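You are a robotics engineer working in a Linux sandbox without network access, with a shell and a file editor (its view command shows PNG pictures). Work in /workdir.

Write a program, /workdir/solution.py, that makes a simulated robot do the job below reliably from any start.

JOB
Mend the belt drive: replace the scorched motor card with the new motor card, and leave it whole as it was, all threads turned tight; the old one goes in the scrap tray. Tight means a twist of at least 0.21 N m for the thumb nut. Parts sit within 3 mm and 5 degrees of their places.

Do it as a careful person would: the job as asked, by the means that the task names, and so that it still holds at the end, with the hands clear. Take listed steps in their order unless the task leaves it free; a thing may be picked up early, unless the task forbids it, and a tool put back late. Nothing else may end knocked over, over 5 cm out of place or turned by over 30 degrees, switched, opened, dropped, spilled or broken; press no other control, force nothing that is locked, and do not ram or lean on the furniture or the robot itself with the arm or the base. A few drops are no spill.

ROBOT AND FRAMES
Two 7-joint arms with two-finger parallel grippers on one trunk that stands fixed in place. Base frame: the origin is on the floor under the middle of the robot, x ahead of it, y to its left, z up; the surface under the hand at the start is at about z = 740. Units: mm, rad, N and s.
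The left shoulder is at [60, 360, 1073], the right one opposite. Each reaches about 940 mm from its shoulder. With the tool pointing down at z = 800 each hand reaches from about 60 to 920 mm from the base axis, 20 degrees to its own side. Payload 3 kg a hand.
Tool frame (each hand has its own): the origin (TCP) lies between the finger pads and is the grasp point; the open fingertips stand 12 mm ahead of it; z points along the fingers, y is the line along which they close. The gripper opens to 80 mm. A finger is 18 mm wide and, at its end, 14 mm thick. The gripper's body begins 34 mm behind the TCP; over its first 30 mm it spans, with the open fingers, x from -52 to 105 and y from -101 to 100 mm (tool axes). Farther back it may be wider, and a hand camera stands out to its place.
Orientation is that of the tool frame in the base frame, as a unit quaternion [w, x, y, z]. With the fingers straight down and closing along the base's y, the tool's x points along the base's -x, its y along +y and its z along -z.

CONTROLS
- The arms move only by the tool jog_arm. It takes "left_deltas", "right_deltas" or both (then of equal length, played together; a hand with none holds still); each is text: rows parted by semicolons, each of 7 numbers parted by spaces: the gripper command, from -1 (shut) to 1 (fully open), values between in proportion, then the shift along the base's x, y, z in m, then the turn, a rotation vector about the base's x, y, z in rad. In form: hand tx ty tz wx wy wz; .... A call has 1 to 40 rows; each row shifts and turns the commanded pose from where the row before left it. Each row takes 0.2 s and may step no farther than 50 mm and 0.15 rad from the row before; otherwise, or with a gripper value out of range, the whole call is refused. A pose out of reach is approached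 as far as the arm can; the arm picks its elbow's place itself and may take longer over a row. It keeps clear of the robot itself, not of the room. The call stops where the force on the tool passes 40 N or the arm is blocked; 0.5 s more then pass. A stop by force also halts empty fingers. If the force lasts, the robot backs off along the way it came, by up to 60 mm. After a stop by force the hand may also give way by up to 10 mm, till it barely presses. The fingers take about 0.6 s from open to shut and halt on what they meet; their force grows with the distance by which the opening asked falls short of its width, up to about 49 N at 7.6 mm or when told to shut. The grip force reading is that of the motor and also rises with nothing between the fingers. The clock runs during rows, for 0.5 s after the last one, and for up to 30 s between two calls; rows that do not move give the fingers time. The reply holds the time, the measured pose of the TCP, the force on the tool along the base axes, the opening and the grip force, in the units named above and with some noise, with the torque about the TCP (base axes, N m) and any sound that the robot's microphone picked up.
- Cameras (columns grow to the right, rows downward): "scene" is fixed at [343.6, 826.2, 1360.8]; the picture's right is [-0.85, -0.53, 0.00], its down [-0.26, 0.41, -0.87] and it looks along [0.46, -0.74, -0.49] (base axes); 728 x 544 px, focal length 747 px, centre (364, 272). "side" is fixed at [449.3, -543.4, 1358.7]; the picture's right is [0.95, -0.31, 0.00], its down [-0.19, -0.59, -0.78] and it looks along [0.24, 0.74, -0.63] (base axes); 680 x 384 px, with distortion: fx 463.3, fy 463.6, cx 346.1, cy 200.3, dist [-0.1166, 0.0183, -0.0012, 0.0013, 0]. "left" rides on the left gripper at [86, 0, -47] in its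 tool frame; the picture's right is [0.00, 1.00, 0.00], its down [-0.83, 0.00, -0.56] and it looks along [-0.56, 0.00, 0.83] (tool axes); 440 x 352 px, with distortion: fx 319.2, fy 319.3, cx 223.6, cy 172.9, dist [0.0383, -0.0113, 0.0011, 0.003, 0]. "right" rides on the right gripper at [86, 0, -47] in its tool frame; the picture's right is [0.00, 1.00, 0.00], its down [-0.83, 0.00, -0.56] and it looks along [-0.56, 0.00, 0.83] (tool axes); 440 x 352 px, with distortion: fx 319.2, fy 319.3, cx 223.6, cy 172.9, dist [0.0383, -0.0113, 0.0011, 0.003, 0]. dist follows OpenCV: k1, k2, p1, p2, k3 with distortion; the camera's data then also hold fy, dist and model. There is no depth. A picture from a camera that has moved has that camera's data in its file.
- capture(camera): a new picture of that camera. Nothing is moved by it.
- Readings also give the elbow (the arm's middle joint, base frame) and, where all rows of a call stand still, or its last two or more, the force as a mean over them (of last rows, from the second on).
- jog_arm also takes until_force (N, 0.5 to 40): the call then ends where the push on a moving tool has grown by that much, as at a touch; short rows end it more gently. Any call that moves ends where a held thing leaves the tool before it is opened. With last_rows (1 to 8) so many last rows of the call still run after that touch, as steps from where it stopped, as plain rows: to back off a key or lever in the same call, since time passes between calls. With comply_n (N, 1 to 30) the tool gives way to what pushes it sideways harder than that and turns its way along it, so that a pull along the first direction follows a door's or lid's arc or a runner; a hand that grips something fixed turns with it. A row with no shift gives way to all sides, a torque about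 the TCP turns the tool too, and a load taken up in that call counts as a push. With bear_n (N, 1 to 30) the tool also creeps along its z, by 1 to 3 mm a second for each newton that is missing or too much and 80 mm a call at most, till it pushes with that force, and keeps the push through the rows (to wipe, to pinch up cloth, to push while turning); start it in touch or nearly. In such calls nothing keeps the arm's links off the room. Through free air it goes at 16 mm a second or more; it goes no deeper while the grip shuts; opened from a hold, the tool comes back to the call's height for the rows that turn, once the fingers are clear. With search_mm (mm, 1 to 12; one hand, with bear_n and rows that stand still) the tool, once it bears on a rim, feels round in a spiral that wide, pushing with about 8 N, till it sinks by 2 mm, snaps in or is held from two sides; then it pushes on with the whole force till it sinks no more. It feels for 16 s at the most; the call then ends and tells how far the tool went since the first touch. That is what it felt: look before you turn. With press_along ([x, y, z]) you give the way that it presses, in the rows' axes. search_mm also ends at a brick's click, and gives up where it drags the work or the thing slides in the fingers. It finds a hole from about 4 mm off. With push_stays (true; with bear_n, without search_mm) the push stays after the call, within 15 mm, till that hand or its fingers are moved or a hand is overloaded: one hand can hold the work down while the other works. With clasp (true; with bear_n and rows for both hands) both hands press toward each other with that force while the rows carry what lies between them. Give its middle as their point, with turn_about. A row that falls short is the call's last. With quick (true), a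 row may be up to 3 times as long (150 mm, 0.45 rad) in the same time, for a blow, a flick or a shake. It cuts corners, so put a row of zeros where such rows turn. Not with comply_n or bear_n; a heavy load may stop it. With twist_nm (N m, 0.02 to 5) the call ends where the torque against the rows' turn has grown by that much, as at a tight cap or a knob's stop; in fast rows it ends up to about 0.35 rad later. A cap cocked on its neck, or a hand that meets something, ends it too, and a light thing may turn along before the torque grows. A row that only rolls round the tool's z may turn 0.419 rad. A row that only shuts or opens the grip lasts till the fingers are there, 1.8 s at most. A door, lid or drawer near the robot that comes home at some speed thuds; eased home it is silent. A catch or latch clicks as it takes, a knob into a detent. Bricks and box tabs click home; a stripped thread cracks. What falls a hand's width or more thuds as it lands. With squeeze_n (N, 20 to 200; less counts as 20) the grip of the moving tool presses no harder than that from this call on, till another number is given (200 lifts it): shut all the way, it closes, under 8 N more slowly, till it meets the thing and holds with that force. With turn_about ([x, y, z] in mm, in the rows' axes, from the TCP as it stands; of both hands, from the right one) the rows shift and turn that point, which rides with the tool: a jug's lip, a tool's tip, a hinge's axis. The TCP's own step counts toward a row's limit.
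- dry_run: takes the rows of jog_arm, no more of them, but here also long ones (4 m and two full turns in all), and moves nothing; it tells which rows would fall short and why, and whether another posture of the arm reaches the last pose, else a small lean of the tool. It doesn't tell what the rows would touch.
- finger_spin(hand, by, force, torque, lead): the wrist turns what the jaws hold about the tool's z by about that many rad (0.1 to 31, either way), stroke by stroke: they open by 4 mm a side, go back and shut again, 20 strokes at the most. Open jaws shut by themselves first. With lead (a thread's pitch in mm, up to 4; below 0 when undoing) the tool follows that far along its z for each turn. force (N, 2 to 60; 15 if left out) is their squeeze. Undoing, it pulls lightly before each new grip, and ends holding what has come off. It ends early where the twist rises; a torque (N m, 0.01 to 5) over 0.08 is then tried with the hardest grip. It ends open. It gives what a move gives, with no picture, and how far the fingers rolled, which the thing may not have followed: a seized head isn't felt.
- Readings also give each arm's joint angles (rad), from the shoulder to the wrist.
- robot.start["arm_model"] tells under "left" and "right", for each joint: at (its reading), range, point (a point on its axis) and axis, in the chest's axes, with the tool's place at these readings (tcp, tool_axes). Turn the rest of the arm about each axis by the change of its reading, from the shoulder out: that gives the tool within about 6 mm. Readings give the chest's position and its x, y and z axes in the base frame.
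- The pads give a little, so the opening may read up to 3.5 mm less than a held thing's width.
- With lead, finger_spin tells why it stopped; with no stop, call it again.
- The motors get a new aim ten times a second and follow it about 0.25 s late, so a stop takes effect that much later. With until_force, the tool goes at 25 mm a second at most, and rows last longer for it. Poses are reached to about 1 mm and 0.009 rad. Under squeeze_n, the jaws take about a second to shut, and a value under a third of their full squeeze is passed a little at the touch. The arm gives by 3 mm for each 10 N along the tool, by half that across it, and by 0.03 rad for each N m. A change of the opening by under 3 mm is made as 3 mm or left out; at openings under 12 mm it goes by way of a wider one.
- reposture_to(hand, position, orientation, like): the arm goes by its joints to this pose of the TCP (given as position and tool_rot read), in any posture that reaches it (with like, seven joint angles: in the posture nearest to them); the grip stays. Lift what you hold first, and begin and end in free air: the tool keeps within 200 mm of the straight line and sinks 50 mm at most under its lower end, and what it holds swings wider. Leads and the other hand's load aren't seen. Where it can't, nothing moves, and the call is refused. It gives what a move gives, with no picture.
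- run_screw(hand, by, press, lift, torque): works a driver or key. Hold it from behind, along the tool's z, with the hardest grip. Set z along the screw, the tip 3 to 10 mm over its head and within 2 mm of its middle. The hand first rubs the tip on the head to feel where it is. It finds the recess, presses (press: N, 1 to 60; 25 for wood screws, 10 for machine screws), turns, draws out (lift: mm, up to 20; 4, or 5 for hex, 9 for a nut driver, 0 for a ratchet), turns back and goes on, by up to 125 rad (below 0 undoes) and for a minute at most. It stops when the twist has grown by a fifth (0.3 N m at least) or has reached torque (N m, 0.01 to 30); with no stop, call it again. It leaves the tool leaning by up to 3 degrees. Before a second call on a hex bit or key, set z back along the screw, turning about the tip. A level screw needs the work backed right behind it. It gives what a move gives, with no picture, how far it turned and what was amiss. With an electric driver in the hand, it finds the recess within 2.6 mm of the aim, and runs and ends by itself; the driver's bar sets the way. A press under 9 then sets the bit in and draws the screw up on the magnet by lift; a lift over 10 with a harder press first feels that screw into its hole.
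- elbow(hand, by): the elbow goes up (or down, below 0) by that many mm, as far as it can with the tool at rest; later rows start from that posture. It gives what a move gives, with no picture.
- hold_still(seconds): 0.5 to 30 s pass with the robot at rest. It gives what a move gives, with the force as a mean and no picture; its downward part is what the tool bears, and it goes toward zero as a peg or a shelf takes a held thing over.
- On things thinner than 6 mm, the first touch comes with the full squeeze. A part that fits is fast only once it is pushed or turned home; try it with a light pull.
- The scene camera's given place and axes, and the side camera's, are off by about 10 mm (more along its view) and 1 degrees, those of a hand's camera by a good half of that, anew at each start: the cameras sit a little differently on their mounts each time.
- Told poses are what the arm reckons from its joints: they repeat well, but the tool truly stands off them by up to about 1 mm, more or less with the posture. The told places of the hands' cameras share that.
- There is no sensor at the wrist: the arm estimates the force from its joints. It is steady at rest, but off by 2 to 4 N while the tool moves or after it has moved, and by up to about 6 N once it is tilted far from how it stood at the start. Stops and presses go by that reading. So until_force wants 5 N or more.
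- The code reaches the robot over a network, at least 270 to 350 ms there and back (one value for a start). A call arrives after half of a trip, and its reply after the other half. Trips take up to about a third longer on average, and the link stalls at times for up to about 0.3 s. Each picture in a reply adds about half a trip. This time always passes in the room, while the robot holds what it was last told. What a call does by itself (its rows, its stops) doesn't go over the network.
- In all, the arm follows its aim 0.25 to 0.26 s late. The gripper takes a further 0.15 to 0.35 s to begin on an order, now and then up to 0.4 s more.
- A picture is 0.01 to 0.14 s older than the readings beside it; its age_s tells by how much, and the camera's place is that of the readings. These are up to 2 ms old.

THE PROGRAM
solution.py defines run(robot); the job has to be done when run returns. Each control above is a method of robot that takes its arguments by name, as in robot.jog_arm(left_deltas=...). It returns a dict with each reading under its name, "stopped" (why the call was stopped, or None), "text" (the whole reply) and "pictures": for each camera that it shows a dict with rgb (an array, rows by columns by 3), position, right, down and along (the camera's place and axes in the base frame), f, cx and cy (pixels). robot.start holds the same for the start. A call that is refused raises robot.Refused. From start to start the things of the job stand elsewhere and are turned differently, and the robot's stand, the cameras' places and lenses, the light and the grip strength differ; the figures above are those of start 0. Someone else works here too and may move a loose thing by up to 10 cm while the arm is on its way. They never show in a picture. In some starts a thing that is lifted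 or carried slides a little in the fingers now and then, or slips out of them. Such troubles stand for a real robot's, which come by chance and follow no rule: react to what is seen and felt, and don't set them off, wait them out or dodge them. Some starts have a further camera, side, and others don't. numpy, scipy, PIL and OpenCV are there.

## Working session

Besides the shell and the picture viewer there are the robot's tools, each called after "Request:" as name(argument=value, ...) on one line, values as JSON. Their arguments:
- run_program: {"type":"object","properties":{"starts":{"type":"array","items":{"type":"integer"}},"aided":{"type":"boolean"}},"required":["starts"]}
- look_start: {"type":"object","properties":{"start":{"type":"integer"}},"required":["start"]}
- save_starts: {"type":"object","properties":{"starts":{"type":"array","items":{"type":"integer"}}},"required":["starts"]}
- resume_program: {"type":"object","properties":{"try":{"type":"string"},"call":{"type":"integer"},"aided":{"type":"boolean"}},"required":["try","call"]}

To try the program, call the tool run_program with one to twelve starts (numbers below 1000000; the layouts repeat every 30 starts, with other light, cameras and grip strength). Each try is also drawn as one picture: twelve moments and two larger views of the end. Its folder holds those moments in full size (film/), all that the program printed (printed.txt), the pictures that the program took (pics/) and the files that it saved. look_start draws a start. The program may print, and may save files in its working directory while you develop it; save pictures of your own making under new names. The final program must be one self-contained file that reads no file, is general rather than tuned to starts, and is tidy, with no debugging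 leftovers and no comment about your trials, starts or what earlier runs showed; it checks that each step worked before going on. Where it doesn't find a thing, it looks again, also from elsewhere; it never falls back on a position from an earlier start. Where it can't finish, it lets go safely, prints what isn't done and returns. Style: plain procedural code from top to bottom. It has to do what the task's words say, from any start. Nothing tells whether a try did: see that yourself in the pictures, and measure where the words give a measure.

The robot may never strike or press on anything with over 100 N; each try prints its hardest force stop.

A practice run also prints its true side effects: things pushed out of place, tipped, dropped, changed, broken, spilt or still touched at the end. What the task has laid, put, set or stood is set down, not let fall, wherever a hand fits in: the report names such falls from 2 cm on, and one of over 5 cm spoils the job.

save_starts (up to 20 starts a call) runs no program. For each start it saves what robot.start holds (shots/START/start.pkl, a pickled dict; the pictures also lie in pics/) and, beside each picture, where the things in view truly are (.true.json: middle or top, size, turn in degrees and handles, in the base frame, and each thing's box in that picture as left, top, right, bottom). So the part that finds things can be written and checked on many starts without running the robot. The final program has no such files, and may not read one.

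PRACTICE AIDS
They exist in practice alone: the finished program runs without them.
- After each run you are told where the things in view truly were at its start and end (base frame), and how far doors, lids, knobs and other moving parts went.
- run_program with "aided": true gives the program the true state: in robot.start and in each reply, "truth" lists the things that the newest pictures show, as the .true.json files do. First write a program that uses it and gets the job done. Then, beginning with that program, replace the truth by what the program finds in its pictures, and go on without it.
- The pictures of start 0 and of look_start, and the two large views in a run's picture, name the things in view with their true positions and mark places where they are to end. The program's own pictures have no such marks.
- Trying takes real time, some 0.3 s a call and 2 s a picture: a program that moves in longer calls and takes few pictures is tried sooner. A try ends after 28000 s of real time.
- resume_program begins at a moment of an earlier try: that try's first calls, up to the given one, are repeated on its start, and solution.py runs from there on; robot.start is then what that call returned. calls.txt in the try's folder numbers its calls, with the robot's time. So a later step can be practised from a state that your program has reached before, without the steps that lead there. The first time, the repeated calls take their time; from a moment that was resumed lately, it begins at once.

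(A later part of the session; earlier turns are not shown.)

```bash
cd /workdir; wc -l src/*.py; ls runs | tail -20; cat dev/build.sh; cat dev/lg.sh
```

```text
  169 src/a_geom.py
  104 src/b_parts.py
  315 src/c_vision.py
  211 src/d_motion.py
  237 src/e_plan.py
  216 src/f_handle.py
  250 src/g_rescue.py
  344 src/h_job.py
 1846 total
017_start35
017_start37
017_start41
017_start52
017_start59
018_start0
019_start0
020_start0
021_start36
021_start40
021_start43
021_start44
021_start45
021_start46
021_start47
021_start48
021_start49
021_start50
021_start53
021_start54
cd /workdir; cat src/[a-h]_*.py dev/wrap.py "$@" > solution.py; python -c "exec(open('solution.py').read())"
# usage: lg.sh run from to  (call numbers)
awk -v a=$2 -v b=$3 '/^#[0-9]+ /{n=substr($1,2)+0} n>=a && n<=b' /workdir/runs/$1/log.txt | sed -e 's/stopped in row/SIR/; s/ (left hand)//; s/ (right hand)//; s/, as far along as.*//; s/; the commanded.*//' -e 's/^\(#[0-9]*\) [0-9]*\/[0-9]*/\1/' -e 's/<[a-z_]*<[a-z_]* \[/ [/' -e 's/ j-\?[0-9]* -\?[0-9]* -\?[0-9]* / j/' | cut -c1-${4:-190}
```

```bash
cd /workdir; cat src/a_geom.py src/b_parts.py
```

```text
from contextlib import suppress
from itertools import islice, product

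import cv2
import numpy as np
from scipy.spatial.transform import Rotation

# ---------------------------------------------------------------- frames (4 x 4, mm, degrees)


def frame(x=0.0, y=0.0, z=0.0, yaw=0.0, pitch=0.0, roll=0.0):
    T = np.eye(4)
    T[:3, :3] = Rotation.from_euler('ZYX', [yaw, pitch, roll], degrees=True).as_matrix()
    T[:3, 3] = x, y, z
    return T


def nudge(v):
    """The frame of a shift v[:3] and a rotation vector v[3:] in degrees."""
    T = np.eye(4)
    T[:3, :3] = cv2.Rodrigues(np.radians(np.asarray(v[3:6], float)))[0]
    T[:3, 3] = v[:3]
    return T


def inv(T):
    out = np.eye(4)
    out[:3, :3] = T[:3, :3].T
    out[:3, 3] = -T[:3, :3].T @ T[:3, 3]
    return out


def apply(T, points):
    return np.asarray(points, float) @ T[:3, :3].T + T[:3, 3]


def moved(T, x=0.0, y=0.0, z=0.0):
    return frame(x, y, z) @ T


def at_height(T, z):
    return moved(T, z=z - T[2, 3])


def turned(T, rotation):
    """T turned about its own origin by a rotation vector in the base's axes."""
    return frame(*T[:3, 3]) @ nudge([0, 0, 0, *rotation]) @ frame(*-T[:3, 3]) @ T


def yaw_of(T):
    return np.degrees(np.arctan2(T[1, 0], T[0, 0]))


def tilt_of(T):
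    return np.degrees(np.arccos(np.clip(T[2, 2], -1, 1)))


def wrap(angle, period=360.0):
    return (angle + period / 2) % period - period / 2


def turn_between(A, B):
    return np.degrees(Rotation.from_matrix(B[:3, :3] @ A[:3, :3].T).as_rotvec())


def gap(A, B):
    """How far two frames lie apart, in mm and in degrees."""
    return np.linalg.norm(A[:3, 3] - B[:3, 3]), np.linalg.norm(turn_between(A, B))


def fingers_down(x=0.0, y=0.0, z=0.0, yaw=0.0, pitch=0.0):
    """A tool frame that points down. A positive pitch lifts the hand's camera."""
    return frame(x, y, z, yaw, pitch) @ np.diag([-1.0, 1.0, -1.0, 1.0])


# ---------------------------------------------------------------- solid models

OTHER, GREEN, STEEL, BLUE, YELLOW, DARK, LIGHT, RED = range(8)


def prism(outline, low, high, colour, edges=True):
    outline = np.asarray(outline, float)
    n = len(outline)
    side = np.roll(outline, -1, 0) - outline
    normals = np.c_[side[:, 1], -side[:, 0], np.zeros(n)] / np.linalg.norm(side, axis=1)[:, None]
    normals = np.r_[normals, [[0, 0, -1], [0, 0, 1]]]
    corners = np.r_[np.c_[outline, np.full(n, low)], np.c_[outline, np.full(n, high)]]
    offsets = (normals @ corners.T).max(1)
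    return dict(corners=corners, normals=normals, offsets=offsets, colour=colour, edges=edges,
                flat=high - low < 0.1)


def box(x, y, length, width, low, high, colour, edges=True):
    signs = np.array([[-1, -1], [1, -1], [1, 1], [-1, 1]])
    return prism([x, y] + signs * [length / 2, width / 2], low, high, colour, edges)


def cylinder(x, y, diameter, low, high, colour, edges=True):
    a = np.arange(20) * np.pi / 10
    return prism([x, y] + np.c_[np.cos(a), np.sin(a)] * diameter * 0.503, low, high, colour, edges)


def shifted(solids, x=0.0, y=0.0, z=0.0):
    return [dict(s, corners=s['corners'] + [x, y, z], offsets=s['offsets'] + s['normals'] @ [x, y, z])
            for s in solids]


def model(solids, spacing=3.0):
    """Solids with points sampled along their edges; seams within one colour are left out."""
    rows = []
    for s in solids:
        n = len(s['corners']) // 2
        for i in range(n if s['edges'] else 0):
            j = (i + 1) % n
            lines = [(n + i, n + j, i, n + 1)]
            if not s['flat']:
                lines += [(i, j, i, n), (j, n + j, i, j)]
            for a, b, face_a, face_b in lines:
                start, run = s['corners'][a], s['corners'][b] - s['corners'][a]
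                length = np.linalg.norm(run)
                count = max(1, int(length / spacing))
                normal_a, normal_b = s['normals'][face_a], s['normals'][face_b]
                points = start + np.outer((np.arange(count) + 0.5) / count, run)
                seam = np.zeros(count, bool)
                for other in solids:
                    if other is not s and other['colour'] == s['colour'] and not s['flat']:
                        for step in (normal_a - normal_b, normal_b - normal_a):
                            depth = (points + 0.1 * step) @ other['normals'].T - other['offsets']
                            seam |= (depth < 0).all(1)
                outward = normal_a if s['flat'] else normal_a + normal_b
                if s['flat']:
                    normal_a = normal_b
                kind = s['flat'] or normal_a @ normal_b < 0.7, s['flat'], s['colour']
                rows += [np.r_[p, run / length, normal_a, normal_b, outward, kind] for p in points[~seam]]
    rows = np.array(rows)
    return dict(solids=solids, points=rows[:, :3], tangents=rows[:, 3:6], normal_a=rows[:, 6:9],
                normal_b=rows[:, 9:12], outward=rows[:, 12:15], sharp=rows[:, 15] > 0, mark=rows[:, 16] > 0,
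                colour=rows[:, 17], corners=np.concatenate([s['corners'] for s in solids]))


def centre_of(shape, T):
    return apply(T, (shape['corners'].min(0) + shape['corners'].max(0)) / 2)


def lowest(shape, T):
    return apply(T, shape['corners'])[:, 2].min()


def laid_at(shape, T, x, y, z):
    """The shape, turned as in T, with its centre over x, y and its lowest point at the height z."""
    return moved(T, *([x, y] - centre_of(shape, T)[:2]), z - lowest(shape, T))


def hidden(points, eye, solids):
    """Which of the points the solids hide from the eye."""
    result = np.zeros(len(points), bool)
    for s in solids:
        if s['flat']:
            continue
        room = s['offsets'] - 0.15 - s['normals'] @ eye
        rate = (points - eye) @ s['normals'].T
        rate = np.where(np.abs(rate) < 1e-9, 1e-9, rate)
        t = room / rate
        enter = np.where(rate < 0, t, 0).max(1)
        leave = np.where(rate > 0, t, 1).min(1)
        result |= np.maximum(enter, 0) < np.minimum(leave, 1)
    return result


# ---------------------------------------------------------------- the parts, each with z = 0 at its foot

TABLE = 740.0
HEIGHT_DOUBT = 0.3
STUD_X, STUD_TOP = 77.0, 141.0
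COVER_Z, NUT_Z, PLATE_Z, FILTER_Z, COMB_Z, CARD_Z = 48.0, 130.0, 92.0, 109.0, 64.0, 15.0
COMB_X, HOLDER_Z = 42.0, 5.0


def card_solids(colour):
    tops = [box(x, 0, length, 2.2, 53.4, 58.6, colour) for x, length in ((-59, 19), (0, 69), (59, 19))]
    return [box(0, 0, 137, 2.2, 0, 53.5, colour), box(0, 0, 32, 10, 57.4, 72.4, colour)] + tops


NUT = [cylinder(0, 0, 28, 4, 16.3, YELLOW), cylinder(0, 0, 6, 17, 17, DARK)]
NUT_BOSS = [cylinder(0, 0, 14, 0.3, 4, YELLOW), cylinder(0, 0, 6, 0, 0.3, DARK)]
COVER = [box(0, 0, 180, 122, 0, 82, STEEL), box(0, 0, 50, 14, 96, 108, DARK, False),
         box(0, 0, 46, 8, 82, 96, DARK, False)]
COVER += [box(7 * i, y, 3, 32, 82.05, 82.05, DARK) for i in range(-6, 7) for y in (-33.5, 33.5)]
FILTER = [box(0, 0, 58, 58, 0, 14, LIGHT), box(0, 0, 48, 48, 14.05, 14.05, DARK)]
PLATE = [box(0, 0, 170, 100, 0, 2.3, LIGHT), box(0, 0, 50, 50, 2.3, 20.6, DARK)]
COMB = [box(0, 0, 14, 84, 0.2, 19.3, YELLOW)]
COMB_SLITS = [box(0, y, width, slit, 0, depth, YELLOW)
              for y in (-30, 0, 30) for width, slit, depth in ((14, 5.5, 0.2), (14.6, 3, 9.5))]
CARD = card_solids(BLUE)
HOLDER = [box(0, 0, 160, 48, 0, 11, DARK), box(0, -16, 71, 12.4, 11.05, 11.05, LIGHT)]
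HOLDER += [box(x, 0, 14, 16, 11, 24, DARK, False) for x in (-59, 59)]
TRAY = [box(0, 0, 184, 114, 0, 4, RED, False)] + [box(x, 0, 3, 104, 0, 25, RED) for x in (-93.5, 93.5)]
TRAY += [box(0, y, 174, 3, 0, 25, RED) for y in (-58.5, 58.5)]
BASE = [box(0, 0, 180, 122, 0, 48, LIGHT)]
CLOSED = BASE + shifted(COVER, z=COVER_Z) + shifted(NUT, -STUD_X, 0, NUT_Z) + shifted(NUT, STUD_X, 0, NUT_Z)
CHASSIS = [box(0, y, 180, 2.7, 0, 46, LIGHT) for y in (-59.65, 59.65)]
CHASSIS += [box(x, 0, 14.6, 109.4, 46, PLATE_Z, LIGHT) for x in (-77.4, 77.4)]
CHASSIS += shifted(card_solids(RED), 0, -30, CARD_Z) + shifted(card_solids(GREEN), 0, 30, CARD_Z)

STUDS = [cylinder(x, 0, 5.8, PLATE_Z, STUD_TOP, LIGHT) for x in (-STUD_X, STUD_X)]
HAND = [box(-8.5, 0, 87, 202, -130, -34, LIGHT), box(70, 0, 70, 50, -80, -34, DARK),
        box(0, 0, 120, 120, -270, -130, LIGHT)]


def part(name, solids, colours, underside=(), **traits):
    """A thing of the job.

    Grip is the tool's frame in the part's, seat the part's frame in the drive's. From entry above its seat the part
    is guided in, and unpressed it rests that much above it. Smaller shifts in the fingers than blur cannot be seen.
    Once it has fallen, it may lie in any of its postures, and is taken by a handle: a point, an axis and a width.
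    """
    plain = dict(period=180, squeeze=200, hands=('left', 'right'), rests=0.0, blur=0.0, postures=[frame()])
    return dict(plain, name=name, shape=model(solids), all_round=model(solids + list(underside)), colours=colours,
                pose=None, on=None, fallen=False, barred=[]) | traits


def rolled(*angles):
    return [frame(roll=angle) for angle in angles]


X, Y, Z = np.eye(3)
drive = part('drive', CLOSED, [STEEL], grip=fingers_down(z=148), opening=40, width=13.8)
holder = part('card holder', HOLDER + shifted(CARD, z=HOLDER_Z), [BLUE])
tray = part('scrap tray', TRAY, [RED])
nuts = [part('thumb nut', NUT, [YELLOW], NUT_BOSS, period=15, grip=fingers_down(z=15), opening=42, width=26.7,
             blur=2.5, on=drive, seat=frame(x, 0, NUT_Z), entry=15, rests=6.0, hands=('left',),
             postures=rolled(0, 90, -90, 180), handles=[(10 * Z, X, 26.7)])
        for x in (-STUD_X, STUD_X)]
cover = part('cover', COVER, [STEEL], grip=fingers_down(z=100), opening=40, width=13.8,
             on=drive, seat=frame(z=COVER_Z), entry=53, handles=[(102 * Z, Y, 13.8), (102 * Z, X, 49.7)])
air_filter = part('air filter', FILTER, [LIGHT, DARK], period=90, grip=fingers_down(z=13), opening=76, width=57.5,
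                  squeeze=25, on=drive, seat=frame(z=FILTER_Z), entry=10,
                  postures=rolled(0, 90, -90), handles=[(7 * Z, X, 57.5)])
plate = part('fan plate', PLATE, [LIGHT, DARK], grip=fingers_down(z=17), opening=70, width=49.7,
             on=drive, seat=frame(z=PLATE_Z), entry=54, handles=[(13 * Z, Y, 49.7), (13 * Z, X, 49.7)])
combs = [part('card comb', COMB, [YELLOW], COMB_SLITS, grip=fingers_down(0, -19, 23, -90, 22), opening=19, width=13.2,
              on=drive, seat=frame(x, 0, COMB_Z), entry=15,
              postures=rolled(0, 90, -90, 180) + [frame(pitch=90), frame(pitch=-90)],
              handles=[(y * Y + 10 * Z, axis, width) for y in (0, 19, 36) for axis, width in ((X, 13.2), (Z, 18.8))])
         for x in (-COMB_X, COMB_X)]
old_card, new_card = (part(name, CARD, [BLUE], grip=fingers_down(z=67, pitch=10), opening=16, width=9.5, blur=2.5,
                           on=on, seat=frame(z=CARD_Z), entry=82, rests=5.7,
                           postures=rolled(0, 86, -86), handles=[(65 * Z, X, 31.5), (65 * Z, Y, 9.5)])
                      for name, on in (('scorched card', drive), ('new card', holder)))
CASING = nuts + [cover, air_filter, plate] + combs
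PARKING_ORDER = [cover, plate] + nuts + combs + [air_filter]
THINGS = CASING + [old_card, new_card, drive, holder, tray]


def rest_on(thing, carrier):
    """Notes that the thing is now in the drive, in the holder or (None) on its own, and how these look for it."""
    thing['on'] = carrier
    closed = cover['on'] is drive
    solids = BASE + STUDS if closed else CHASSIS + STUDS
    for t in nuts + [cover] if closed else THINGS:
        if t['on'] is drive:
            solids = solids + shifted(t['shape']['solids'], *t['seat'][:3, 3])
    drive['shape'] = model(solids)
    stocked = new_card['on'] is holder
    holder.update(shape=model(HOLDER + shifted(CARD, z=HOLDER_Z) * stocked), colours=[BLUE if stocked else DARK])


def whereabouts(thing):
    if thing['on'] is None:
        return thing['pose']
    return thing['on']['pose'] @ (thing['seat'] if thing['on'] is drive else frame(z=HOLDER_Z))
```

```bash
cd /workdir; cat src/c_vision.py src/d_motion.py
```

```text
# ---------------------------------------------------------------- pictures

MOUNT = np.array([[0, -0.8262, -0.5633, 86.0], [1, 0, 0, 0], [0, -0.5633, 0.8262, -47.0], [0, 0, 0, 1]])
mount_error = {'left': np.eye(4), 'right': np.eye(4)}
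calibrated = {'left': False, 'right': False}


def make_view(hand, picture, opening, load=None):
    told = np.eye(4)
    told[:3] = np.c_[picture['right'], picture['down'], picture['along'], picture['position']]
    told[:3, :3] = Rotation.from_matrix(told[:3, :3]).as_matrix()
    rgb = cv2.GaussianBlur(picture['rgb'].astype(np.float32), (0, 0), 0.7)
    return dict(hand=hand, told=told, tool=told @ inv(MOUNT), opening=opening, load=load, rgb=rgb,
                colours=classify(rgb), focal=np.array([picture['f'], picture.get('fy', picture['f'])]),
                centre=np.array([picture['cx'], picture['cy']]), dist=picture.get('dist', np.zeros(5)))


def classify(rgb):
    r, g, b = np.moveaxis(cv2.GaussianBlur(rgb, (0, 0), 0.7) + 4, 2, 0)
    brightest = np.maximum(np.maximum(r, g), b)
    colours = np.where(brightest < 105, DARK, LIGHT).astype(np.uint8)
    colours[(g > 1.5 * r) & (g > 1.1 * b) & (g > 24)] = GREEN
    colours[(b > 1.3 * r) & (b > 1.05 * g) & (b > 45)] = STEEL
    colours[(b > 2.0 * r) & (b > 1.55 * g) & (b > 45)] = BLUE
    colours[(r > 1.5 * b) & (g > 1.3 * b) & (r > 0.85 * g) & (r > 50)] = YELLOW
    colours[(r > 1.6 * g) & (r > 1.6 * b) & (r > 50)] = RED
    return colours


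def camera(view):
    return view['told'] @ mount_error[view['hand']]


def pixels(view, points):
    """Where points, given in the camera's frame, show in the picture."""
    xy = np.clip(points[..., :2] / np.maximum(points[..., 2:], 1.0), -1.6, 1.6)
    x, y = xy[..., 0], xy[..., 1]
    k1, k2, p1, p2, k3 = view['dist']
    r = x * x + y * y
    scale = 1 + r * (k1 + r * (k2 + r * k3))
    bent = np.stack([x * scale + 2 * p1 * x * y + p2 * (r + 2 * x * x),
                     y * scale + 2 * p2 * x * y + p1 * (r + 2 * y * y)], -1)
    return bent * view['focal'] + view['centre']


def on_plane(view, uv, z):
    """The points at height z that these pixels show."""
    flat = (np.asarray(uv, float).reshape(-1, 1, 2) - view['centre']) / view['focal']
    xy = cv2.undistortPoints(flat, np.eye(3), np.asarray(view['dist'], float)).reshape(-1, 2)
    C = camera(view)
    rays = np.c_[xy, np.ones(len(xy))] @ C[:3, :3].T
    return C[:3, 3] + rays * ((z - C[2, 3]) / np.minimum(rays[:, 2], -1e-3))[:, None]


def in_picture(view, uv, margin=0.0):
    height, width = view['colours'].shape
    return ((uv >= margin) & (uv <= [width - 1 - margin, height - 1 - margin])).all(-1)


def finger_mask(view):
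    """The pixels that the hand's own fingers, and the load between them, may cover."""
    key = 'fingers', mount_error[view['hand']].tobytes()
    if key not in view:
        spare = 1.5 if calibrated[view['hand']] else 11.0
        mask = np.zeros(view['colours'].shape, np.uint8)
        to_camera = inv(MOUNT @ mount_error[view['hand']])
        for side in (-1, 1):
            for thick, wide, back, tip in ((15, 19, -14, 12), (26, 22, -36, -12)):
                corners = box(0, side * (view['opening'] + thick) / 2, wide + 2 * spare, thick + 2 * spare,
                              back, tip + spare, DARK)['corners']
                uv = pixels(view, apply(to_camera, corners))
                cv2.fillConvexPoly(mask, cv2.convexHull(np.round(uv).astype(np.int32)), 1)
        if view['load']:
            load = render(view, view['load']['thing']['shape'], to_camera @ view['load']['grasp']) < 255
            mask |= cv2.dilate(load.astype(np.uint8), np.ones((15, 15), np.uint8))
        view[key] = mask > 0
    return view[key]


def open_to_view(view, uv, margin=0.0):
    ok = in_picture(view, uv, margin)
    at = np.round(uv[ok]).astype(int)
    ok[ok] = ~finger_mask(view)[at[:, 1], at[:, 0]]
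    return ok


# ---------------------------------------------------------------- fitting a model to a picture's edges


def match_edges(view, shape, to_camera, reach):
    """For each edge point of the model in sight, the picture's edge across it within reach (mm)."""
    eye = inv(to_camera)[:3, 3]
    points = shape['points']
    front_a = ((eye - points) * shape['normal_a']).sum(1) > 0
    front_b = ((eye - points) * shape['normal_b']).sum(1) > 0
    rim = front_a != front_b
    index = np.flatnonzero((rim | (front_a & shape['sharp'])) & ~(shape['mark'] & (reach > 3.5)))
    seen = apply(to_camera, points[index])
    index = index[open_to_view(view, pixels(view, seen), 3) & (seen[:, 2] > 15)]
    index = index[~hidden(points[index], eye, shape['solids'])]
    points = points[index]
    seen = apply(to_camera, points)
    uv = pixels(view, seen)
    if len(points) == 0:
        return dict(points=points, across=uv, target=uv, weight=np.zeros(0), span=np.zeros(0), count=0)
    along = pixels(view, apply(to_camera, points + 0.5 * shape['tangents'][index])) - uv
    along /= np.linalg.norm(along, axis=1)[:, None] + 1e-9
    across = along[:, ::-1] * [1, -1]
    outward = pixels(view, apply(to_camera, points + 0.5 * shape['outward'][index])) - uv
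    across *= np.where((across * outward).sum(1) < 0, -1, 1)[:, None]
    span = np.clip(reach * view['focal'][0] / seen[:, 2], 1.5, 30)
    limit = np.ceil(span.max()) + 2.5
    steps = np.arange(-limit, limit + 0.1, 0.5)
    at = (uv[:, None] + steps[:, None] * across[:, None]).astype(np.float32)
    profile = sum(cv2.remap(view['rgb'], at + (slide * along[:, None]).astype(np.float32), None, cv2.INTER_LINEAR,
                            borderMode=cv2.BORDER_REPLICATE) for slide in (-1.2, 0, 1.2)) / 3
    own = cv2.remap(view['colours'], at, None, cv2.INTER_NEAREST) == shape['colour'][index, None]
    change = profile[:, 4:] - profile[:, :-4]
    slope = np.linalg.norm(change, axis=2)
    before, peak, after, steps = slope[:, 2:-4], slope[:, 3:-3], slope[:, 4:-2], steps[5:-5]
    peaks = (peak >= before) & (peak > after) & (peak > 9) & (np.abs(steps) <= span[:, None])
    brighter_outside = change[:, 3:-3].sum(2) > 0
    peaks &= ~shape['mark'][index, None] | (brighter_outside == (shape['colour'][index, None] == DARK))
    merit = peaks * np.sqrt(peak) * np.exp(-(steps / span[:, None]) ** 2)
    merit *= 1 + rim[index, None] * (own[:, :-10] & ~own[:, 10:])
    best = merit.argmax(1)
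    before, peak, after = (a[np.arange(len(best)), best] for a in (before, peak, after))
    offset = steps[best] + 0.25 * (before - after) / np.minimum(before - 2 * peak + after, -1e-3)
    found = peaks.any(1)
    return dict(points=points[found], across=across[found], target=(uv + offset[:, None] * across)[found],
                weight=np.minimum(peak[found] / 40, 1), span=span[found], count=len(points))


def misses(view, match, to_camera):
    return ((pixels(view, apply(to_camera, match['points'])) - match['target']) * match['across']).sum(1)


def solve(views, matches, place, x, sigma, slack=0.6, rounds=3):
    """Robust least squares for x, with a prior of 0 +- sigma; place(view, x) is model to camera."""
    def residuals(x):
        return np.concatenate([misses(v, m, place(v, x)) for v, m in zip(views, matches)])

    weight = np.concatenate([m['weight'] for m in matches])
    tolerance = slack * np.concatenate([m['span'] for m in matches])
    for _ in range(rounds):
        r = residuals(x)
        J = np.stack([(residuals(x + 0.01 * e) - r) / 0.01 for e in np.eye(len(x))], 1)
        w = 0.5 * weight / (1 + (r / tolerance) ** 2) ** 2
        x = x - np.linalg.solve((J.T * w) @ J + np.diag(sigma ** -2.0), (J.T * w) @ r + x / sigma ** 2)
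    return x


def fit(views, shape, place, sigma, reaches=(6, 4, 3, 2, 1), x=None):
    """Returns the fitted x and the share of the model's edges that the pictures then bear out."""
    sigma = np.asarray(sigma, float)
    x = np.zeros(len(sigma)) if x is None else x
    for reach in reaches:
        matches = [match_edges(v, shape, place(v, x), reach) for v in views]
        x = solve(views, matches, place, x, sigma)
    close = sum((np.abs(misses(v, m, place(v, x))) < 1.0).sum() for v, m in zip(views, matches))
    return x, close / max(sum(m['count'] for m in matches), 20)


def fit_resting(views, shape, T, reaches=(6, 4, 3, 2, 1)):
    """Refines place and heading of a thing that rests on something level."""
    def pose(x):
        return frame(T[0, 3] + x[0], T[1, 3] + x[1], T[2, 3], x[2]) @ frame(*-T[:3, 3]) @ T

    x, quality = fit(views, shape, lambda v, x: inv(camera(v)) @ pose(x), [15, 15, 10], reaches)
    return pose(x), quality


def fit_free(views, shape, T, sigma=(10, 10, 10, 5, 5, 5), reaches=(6, 4, 3, 2, 1)):
    x, quality = fit(views, shape, lambda v, x: inv(camera(v)) @ T @ nudge(x), sigma, reaches)
    return T @ nudge(x), quality


def match_card_ends(view, to_camera):
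    """Matches the foot's corner and the tab's shoulder of a card that is seen edge-on, or gives None."""
    points = np.array([[68.5, 0, 0], [16, 0, 57.4]]) * [np.sign(inv(to_camera)[0, 3]), 1, 1]
    uv = pixels(view, apply(to_camera, points))
    rows, columns = np.indices(view['colours'].shape)
    corridor = np.abs(columns - np.interp(rows, uv[:, 1], uv[:, 0])) < 26
    blue = ((view['colours'] == BLUE) & corridor).sum(1)
    bluish = (np.isin(view['colours'], (BLUE, STEEL)) & corridor).sum(1)
    tip, shoulder = np.round(uv[:, 1]).astype(int)
    corners = [r for r in range(max(tip - 40, 4), tip + 40) if bluish[r:r + 12].min() > 1 and not bluish[r - 4:r - 2].any()]
    steps = [(blue[r:r + 4].mean() - blue[r - 4:r].mean(), r) for r in range(shoulder - 60, shoulder + 20)]
    if not corners or max(steps)[0] < 10:
        return None
    uv[:, 1] = corners[0] - 1.5, max(steps)[1] - 0.5
    return dict(points=points, across=np.array([[0, 1], [0, 1]]), target=uv, weight=np.full(2, 4), span=np.full(2, 99))


def calibrate(views, shape, poses):
    """Finds the camera's true seat on the hand from views of one thing, fitted in each view alone."""
    hand = views[0]['hand']
    matches = [match_edges(v, shape, inv(camera(v)) @ T, 1) for v, T in zip(views, poses)]
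    middle = np.mean([T[:3, 3] for T in poses], 0)
    start = frame(middle[0], middle[1], TABLE, yaw_of(poses[0]))

    def pose(x):
        return start @ frame(x[6], x[7], x[8], x[9])

    def place(view, x):
        return inv(view['told'] @ nudge(x[:6])) @ pose(x)

    sigma = np.array([8, 8, 8, 1, 1, 1, 30, 30, HEIGHT_DOUBT, 5.0])
    x = solve(views, matches, place, np.zeros(10), sigma, 100, 4)
    x = solve(views, matches, place, x, sigma, 2, 4)
    x, quality = fit(views, shape, place, sigma, (1.5, 1), x)
    mount_error[hand] = nudge(x[:6])
    return pose(x), quality


# ---------------------------------------------------------------- searching a picture for a model


def render(view, shape, to_camera, scale=1.0):
    """The colours that the model would show, 255 where it is not."""
    height, width = view['colours'].shape
    canvas = np.full((int(height * scale), int(width * scale)), 255, np.uint8)
    eye = inv(to_camera)[:3, 3]
    for s in sorted(shape['solids'], key=lambda s: s['corners'][:, 2].mean() * np.sign(eye[2])):
        seen = apply(to_camera, s['corners'])
        if seen[:, 2].min() > 5 and not (s['flat'] and eye[2] < s['corners'][0, 2]):
            hull = cv2.convexHull(np.round(pixels(view, seen) * scale * 8).astype(np.int32))
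            cv2.fillConvexPoly(canvas, hull, int(s['colour']), shift=3)
    return canvas


LIKENESS = np.array([  # rows: the colour expected; columns: the colour seen
    [0, 0, 0, 0, 0, 0, 0, 0],
    [0, 1, 0, 0, 0, .3, 0, 0],
    [0, -1, 1, .4, -1, .1, -.5, -1],
    [0, -1, .5, 1, -.5, .2, -.3, -1],
    [0, -.4, -1, -1, 1, 0, .3, 0],
    [0, -.6, -.3, -.3, -1, 1, 0, -1],
    [0, -.6, -.6, -1, -.3, .2, 1, -1],
    [0, -1, -1, -1, -.5, -.3, -.5, 1]], np.float32)


def likeness(view, shape, T):
    """How well the picture's colours bear out the model there (1 at best), and how much of it is in sight."""
    canvas = render(view, shape, inv(camera(view)) @ T)
    inside = (canvas < 255) & ~finger_mask(view)
    if inside.sum() < 30:
        return -1.0, 0.0
    outline = cv2.convexHull(pixels(view, apply(inv(camera(view)) @ T, shape['corners'])).astype(np.float32))
    seen = np.zeros(canvas.shape, np.uint8)
    cv2.fillConvexPoly(seen, outline.astype(np.int32), 1)
    share = (seen & ~finger_mask(view)).sum() / max(cv2.contourArea(outline), 1)
    return LIKENESS[canvas[inside], view['colours'][inside]].mean(), min(share, 1.0)


def slide_model(view, shape, T, radius, scale):
    """Slides the model's picture by up to radius (mm); returns the best score and the pose that goes with it."""
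    to_camera = inv(camera(view)) @ T
    canvas = render(view, shape, to_camera, scale)
    if (canvas < 255).sum() < 12:
        return -1.0, T
    middle = shape['corners'].mean(0)
    seen = apply(to_camera, middle)
    pad = int(min(radius * view['focal'][0] * scale / seen[2], 60)) + 1
    rim = (cv2.dilate((canvas < 255).astype(np.uint8), np.ones((7, 7), np.uint8)) > 0) & (canvas == 255)
    left, top, width, height = cv2.boundingRect((rim | (canvas < 255)).astype(np.uint8))
    colours = np.where(finger_mask(view), OTHER, view['colours']).astype(np.uint8)
    colours = cv2.resize(colours, canvas.shape[::-1], interpolation=cv2.INTER_NEAREST)
    colours = np.pad(colours, pad)[top:top + height + 2 * pad, left:left + width + 2 * pad]
    canvas, rim = (a[top:top + height, left:left + width] for a in (canvas, rim))
    shown = [c for c in np.unique(canvas) if c < 255]
    areas = np.array([(canvas == c).sum() for c in shown])
    score = 0.4 * cv2.matchTemplate(LIKENESS[GREEN][colours], (rim / max(rim.sum(), 1)).astype(np.float32),
                                    cv2.TM_CCORR)
    for c, area, part in zip(shown, areas, np.sqrt(areas) / np.sqrt(areas).sum()):
        score += cv2.matchTemplate(LIKENESS[c][colours], (canvas == c).astype(np.float32), cv2.TM_CCORR) * part / area
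    row, column = np.unravel_index(score.argmax(), score.shape)
    middle = apply(T, middle)
    there = on_plane(view, pixels(view, seen) + (np.array([column, row]) - pad) / scale, middle[2])[0]
    return score.max(), moved(T, *(there - middle))


def search(view, shape, guesses, radius, keep=3):
    """The best of the guessed poses of a resting thing, slid into place and fitted: (pose, quality)."""
    size = np.ptp(shape['corners'], axis=0).max()
    tried = []
    for T in guesses:
        distance = np.linalg.norm(T[:3, 3] - camera(view)[:3, 3])
        scale = min(1.0, 90 * distance / (size * view['focal'][0]))
        tried.append((*slide_model(view, shape, T, radius, scale), scale))
    best = None, -1.0
    for _, T, scale in sorted(tried, key=lambda t: -t[0])[:keep]:
        T = slide_model(view, shape, T, radius / 2, scale)[1]
        T, quality = fit_resting([view], shape, T)
        alike, share = likeness(view, shape, T)
        quality = np.sqrt(quality * max(alike, 0)) * min(1.0, share / 0.3)
        if quality > best[1]:
            best = T, quality
    return best


def blobs(view, wanted, z, least_area, most_area=np.inf):
    """Middles (at height z) of the patches of the wanted colours whose area (mm2) lies in these bounds."""
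    mask = (np.isin(view['colours'], wanted) & ~finger_mask(view)).astype(np.uint8)
    mask = cv2.morphologyEx(mask, cv2.MORPH_CLOSE, np.ones((5, 5), np.uint8))
    mask = cv2.morphologyEx(mask, cv2.MORPH_OPEN, np.ones((3, 3), np.uint8))
    _, _, stats, centres = cv2.connectedComponentsWithStats(mask)
    found = []
    for area, centre in sorted(zip(stats[1:, 4], centres[1:]), key=lambda b: -b[0]):
        point = on_plane(view, centre, z)[0]
        if least_area < area * (np.linalg.norm(point - camera(view)[:3, 3]) / view['focal'][0]) ** 2 < most_area:
            found.append(point)
    return found


# ---------------------------------------------------------------- moving the arms

SIDE = {'left': 1, 'right': -1}
REACH = 708.0
CLEAR_HEIGHT = 905.0
link = {}
jaws = {'left': 80, 'right': 80}
held = {'left': None, 'right': None}


class Setback(Exception):
    """A step did not go as it should have."""


def reading(hand, name):
    return link['reading'][f'{hand}_{name}']


def pose_of(hand):
    w, x, y, z = reading(hand, 'tool_rot')
    T = frame(*reading(hand, 'position'))
    T[:3, :3] = Rotation.from_quat([x, y, z, w]).as_matrix()
    return T


def shoulder(hand):
    return np.array([60.0, 360.0 * SIDE[hand], 1073.0])


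def bearing(hand, point):
    x, y = np.asarray(point)[:2] - shoulder(hand)[:2]
    return np.degrees(np.arctan2(y, x))


def attitude(hand, T):
    """The tool's lean from straight down, as a rotation vector, and its heading, unwound as the wrist has it."""
    axis = np.cross([0, 0, -1], T[:3, 2])
    lean = axis / max(np.linalg.norm(axis), 1e-9) * np.degrees(np.arccos(np.clip(-T[2, 2], -1, 1)))
    middle = bearing(hand, T[:3, 3]) - 45 * SIDE[hand]
    return lean, middle + wrap(yaw_of(nudge([0, 0, 0, *-lean]) @ T) + 180 - middle)


def spare_reach(hand, T):
    """How many mm the arm could stretch beyond T; below zero where it does not get there."""
    wrist = T[:3, 3] - 207 * T[:3, 2] - shoulder(hand)
    along = wrist @ T[:3, 2]
    stretch = np.hypot(along, np.linalg.norm(wrist - along * T[:3, 2]) - 88)
    twist = attitude(hand, T)[1] - bearing(hand, T[:3, 3]) + 45 * SIDE[hand]
    return REACH - stretch if stretch > 330 and abs(twist) < 152 else -1000.0


def send(hand, steps, **options):
    """Plays steps of (opening, tool frame) from the present pose. Returns why the arm stopped, if it did."""
    aim = pose_of(hand)
    for first in range(0, len(steps), 40):
        rows = []
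        for jaws[hand], T in steps[first:first + 40]:
            shift = np.round(T[:3, 3] - aim[:3, 3], 1)
            turn = np.round(np.radians(turn_between(aim, T)), 3)
            aim = moved(turned(aim, np.degrees(turn)), *shift)
            rows.append(' '.join(f'{v:.4f}' for v in (jaws[hand] / 40 - 1, *shift / 1000, *turn)))
        link['reading'] = link['robot'].jog_arm(**{f'{hand}_deltas': '; '.join(rows)}, **options)
        if link['reading']['stopped']:
            return link['reading']['stopped']
    return None


def route(hand, stations, pace=45.0, opening=None):
    """Steps from the present pose through the stations, easing in and out of each."""
    A, opening = pose_of(hand), jaws[hand] if opening is None else opening
    steps = [] if opening == jaws[hand] else [(opening, A)]
    for B in stations:
        (lean_a, yaw_a), (lean_b, yaw_b) = attitude(hand, A), attitude(hand, B)
        turn = np.hypot(np.linalg.norm(lean_b - lean_a), yaw_b - yaw_a)
        count = int(max(gap(A, B)[0] / pace, turn / min(pace / 3, 7.5))) + 1
        weights = np.minimum(np.minimum(np.arange(count + 1), np.arange(count, -1, -1)) + 0.5, 1)
        for t in np.cumsum(weights) / weights.sum() if count > 1 else [1.0]:
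            T = fingers_down(*(1 - t) * A[:3, 3] + t * B[:3, 3], (1 - t) * yaw_a + t * yaw_b)
            steps.append((opening, turned(T, (1 - t) * lean_a + t * lean_b)))
        A = B
    return steps


def hand_over(hand):
    """Notes that the hand no longer holds its load, which is now on the bench below it. Returns the load."""
    hold, held[hand] = held[hand], None
    thing, T = hold['thing'], pose_of(hand) @ hold['grasp']
    thing['pose'] = frame(*centre_of(thing['shape'], T)[:2], TABLE, yaw_of(T))
    return thing


def check_hold(hand):
    if held[hand] and reading(hand, 'width') < held[hand]['width'] - 4:
        thing = hand_over(hand)
        thing['fallen'] = True
        raise Setback(f"the {thing['name']} slipped out of the fingers")


def go(hand, *stations, pace=45.0, opening=None, slack=10.0):
    """Moves through free air, and makes sure that the hand arrived."""
    stopped = send(hand, route(hand, stations, pace, opening))
    check_hold(hand)
    if stopped:
        raise Setback(f'the {hand} arm was stopped on its way')
    here = pose_of(hand)
    if gap(here, stations[-1])[0] > slack or gap(here, stations[-1])[1] > 5:
        send(hand, route(hand, [moved(here, *(here - stations[-1])[:3, 3])]))
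        raise Setback(f'the {hand} arm fell short')


def clear_height(hand, T):
    """The height at which the hand, held as in T, and its load pass over everything on the bench."""
    points = [[0, 0, 25]] + [c for s in HAND for c in s['corners']]
    if held[hand]:
        points += list(apply(held[hand]['grasp'], held[hand]['thing']['shape']['corners']))
    return CLEAR_HEIGHT + T[2, 3] - apply(T, points)[:, 2].min()


def idle_pose(hand):
    return fingers_down(400, 520 * SIDE[hand], 1100)


def unwind(hand):
    """High over the bench, brings the arm back to its plain posture."""
    here = pose_of(hand)
    go(hand, at_height(here, max(here[2, 3], 1020)), slack=60)
    T = idle_pose(hand)
    x, y, z, w = Rotation.from_matrix(T[:3, :3]).as_quat().tolist()
    side = float(np.radians(bearing(hand, T[:3, 3])))
    link['reading'] = link['robot'].reposture_to(hand=hand, position=T[:3, 3].tolist(), orientation=[w, x, y, z],
                                                 like=[side, -0.4, 0, 2.3, 0, 1.2, side])


def travel(hand, T, opening=None):
    """Up to a height that clears the work, across, and down to T; the other hand makes way first."""
    other = 'left' if hand == 'right' else 'right'
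    if gap(T, idle_pose(hand))[0] > 1 and gap(pose_of(other), idle_pose(other))[0] > 30:
        travel(other, idle_pose(other))
    if abs(reading(hand, 'joint angles')[2]) > 1.3 and not held[hand]:
        unwind(hand)
    here, pace = pose_of(hand), 35 if held[hand] else 45
    if np.linalg.norm((T - here)[:2, 3]) < 12 and gap(here, T)[1] < 10:
        return go(hand, T, pace=pace, opening=opening)
    height = max(clear_height(hand, here), clear_height(hand, T))
    if here[2, 3] < height - 3 and opening not in (None, jaws[hand]):
        go(hand, at_height(here, height))
    stations = [at_height(S, height) for S in (pose_of(hand), T) if S[2, 3] < height - 3]
    return go(hand, *stations, T, pace=pace, opening=opening)


def settle(hand, T, within=0.8):
    """Steers the measured pose onto T, always from above, so that the joints' play lies as it will further down."""
    go(hand, T, pace=25)
    for _ in range(3):
        if np.linalg.norm((pose_of(hand) - T)[:2, 3]) < within and gap(pose_of(hand), T)[1] < within:
            break
        go(hand, moved(T, z=6), T, pace=6.5)


def feel(hand, rise, force=6.0, pace=5.0):
    """Moves slowly up or down until something pushes back. Tells whether something did."""
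    stopped = send(hand, route(hand, [moved(pose_of(hand), z=rise)], pace), until_force=force)
    check_hold(hand)
    return bool(stopped)


def sink(hand, z, slack):
    """Feels gently down to the height z. Tells whether the hand came within slack of it."""
    for pace in (1.6, 0.8):
        feel(hand, z - pose_of(hand)[2, 3], pace=pace)
        if pose_of(hand)[2, 3] < z + slack:
            return True
    return False


def set_jaws(hand, opening, **options):
    send(hand, [(opening, pose_of(hand))], **options)
    return reading(hand, 'width')


def roll_steps(start, opening, angle, most=23.0):
    """Steps that roll the tool by the angle, anticlockwise seen from above."""
    count = int(abs(angle) / most) + 1
    return [(opening, start @ frame(yaw=-angle * t)) for t in np.arange(1, count + 1) / count]


def wrist_angle(hand):
    return np.degrees(reading(hand, 'joint angles')[6])


def photograph(hand, mask_load=True):
    picture = link['robot'].capture(camera=hand)['pictures'][hand]
    return make_view(hand, picture, reading(hand, 'width'), held[hand] if mask_load else None)


def view_from(hand, T):
    travel(hand, T, None if held[hand] else 80)
    return photograph(hand)


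def viewpoint(hand, point, distance, turn=0.0):
    """A tool frame from which the camera looks at the point, leaning outward as far as the reach asks."""
    side = bearing(hand, point)
    for farther, lean in product((0, 60, 120, 200), range(0, 50, 5)):
        T = frame(yaw=side) @ frame(pitch=-lean) @ fingers_down(yaw=turn, pitch=10)
        T = moved(T, *(point - apply(T @ MOUNT, [0, 0, distance + farther])))
        if spare_reach(hand, T) > 8 and T[2, 3] > clear_height(hand, T) - 30:
            return T
    raise Setback(f'the {hand} hand cannot look there')
```

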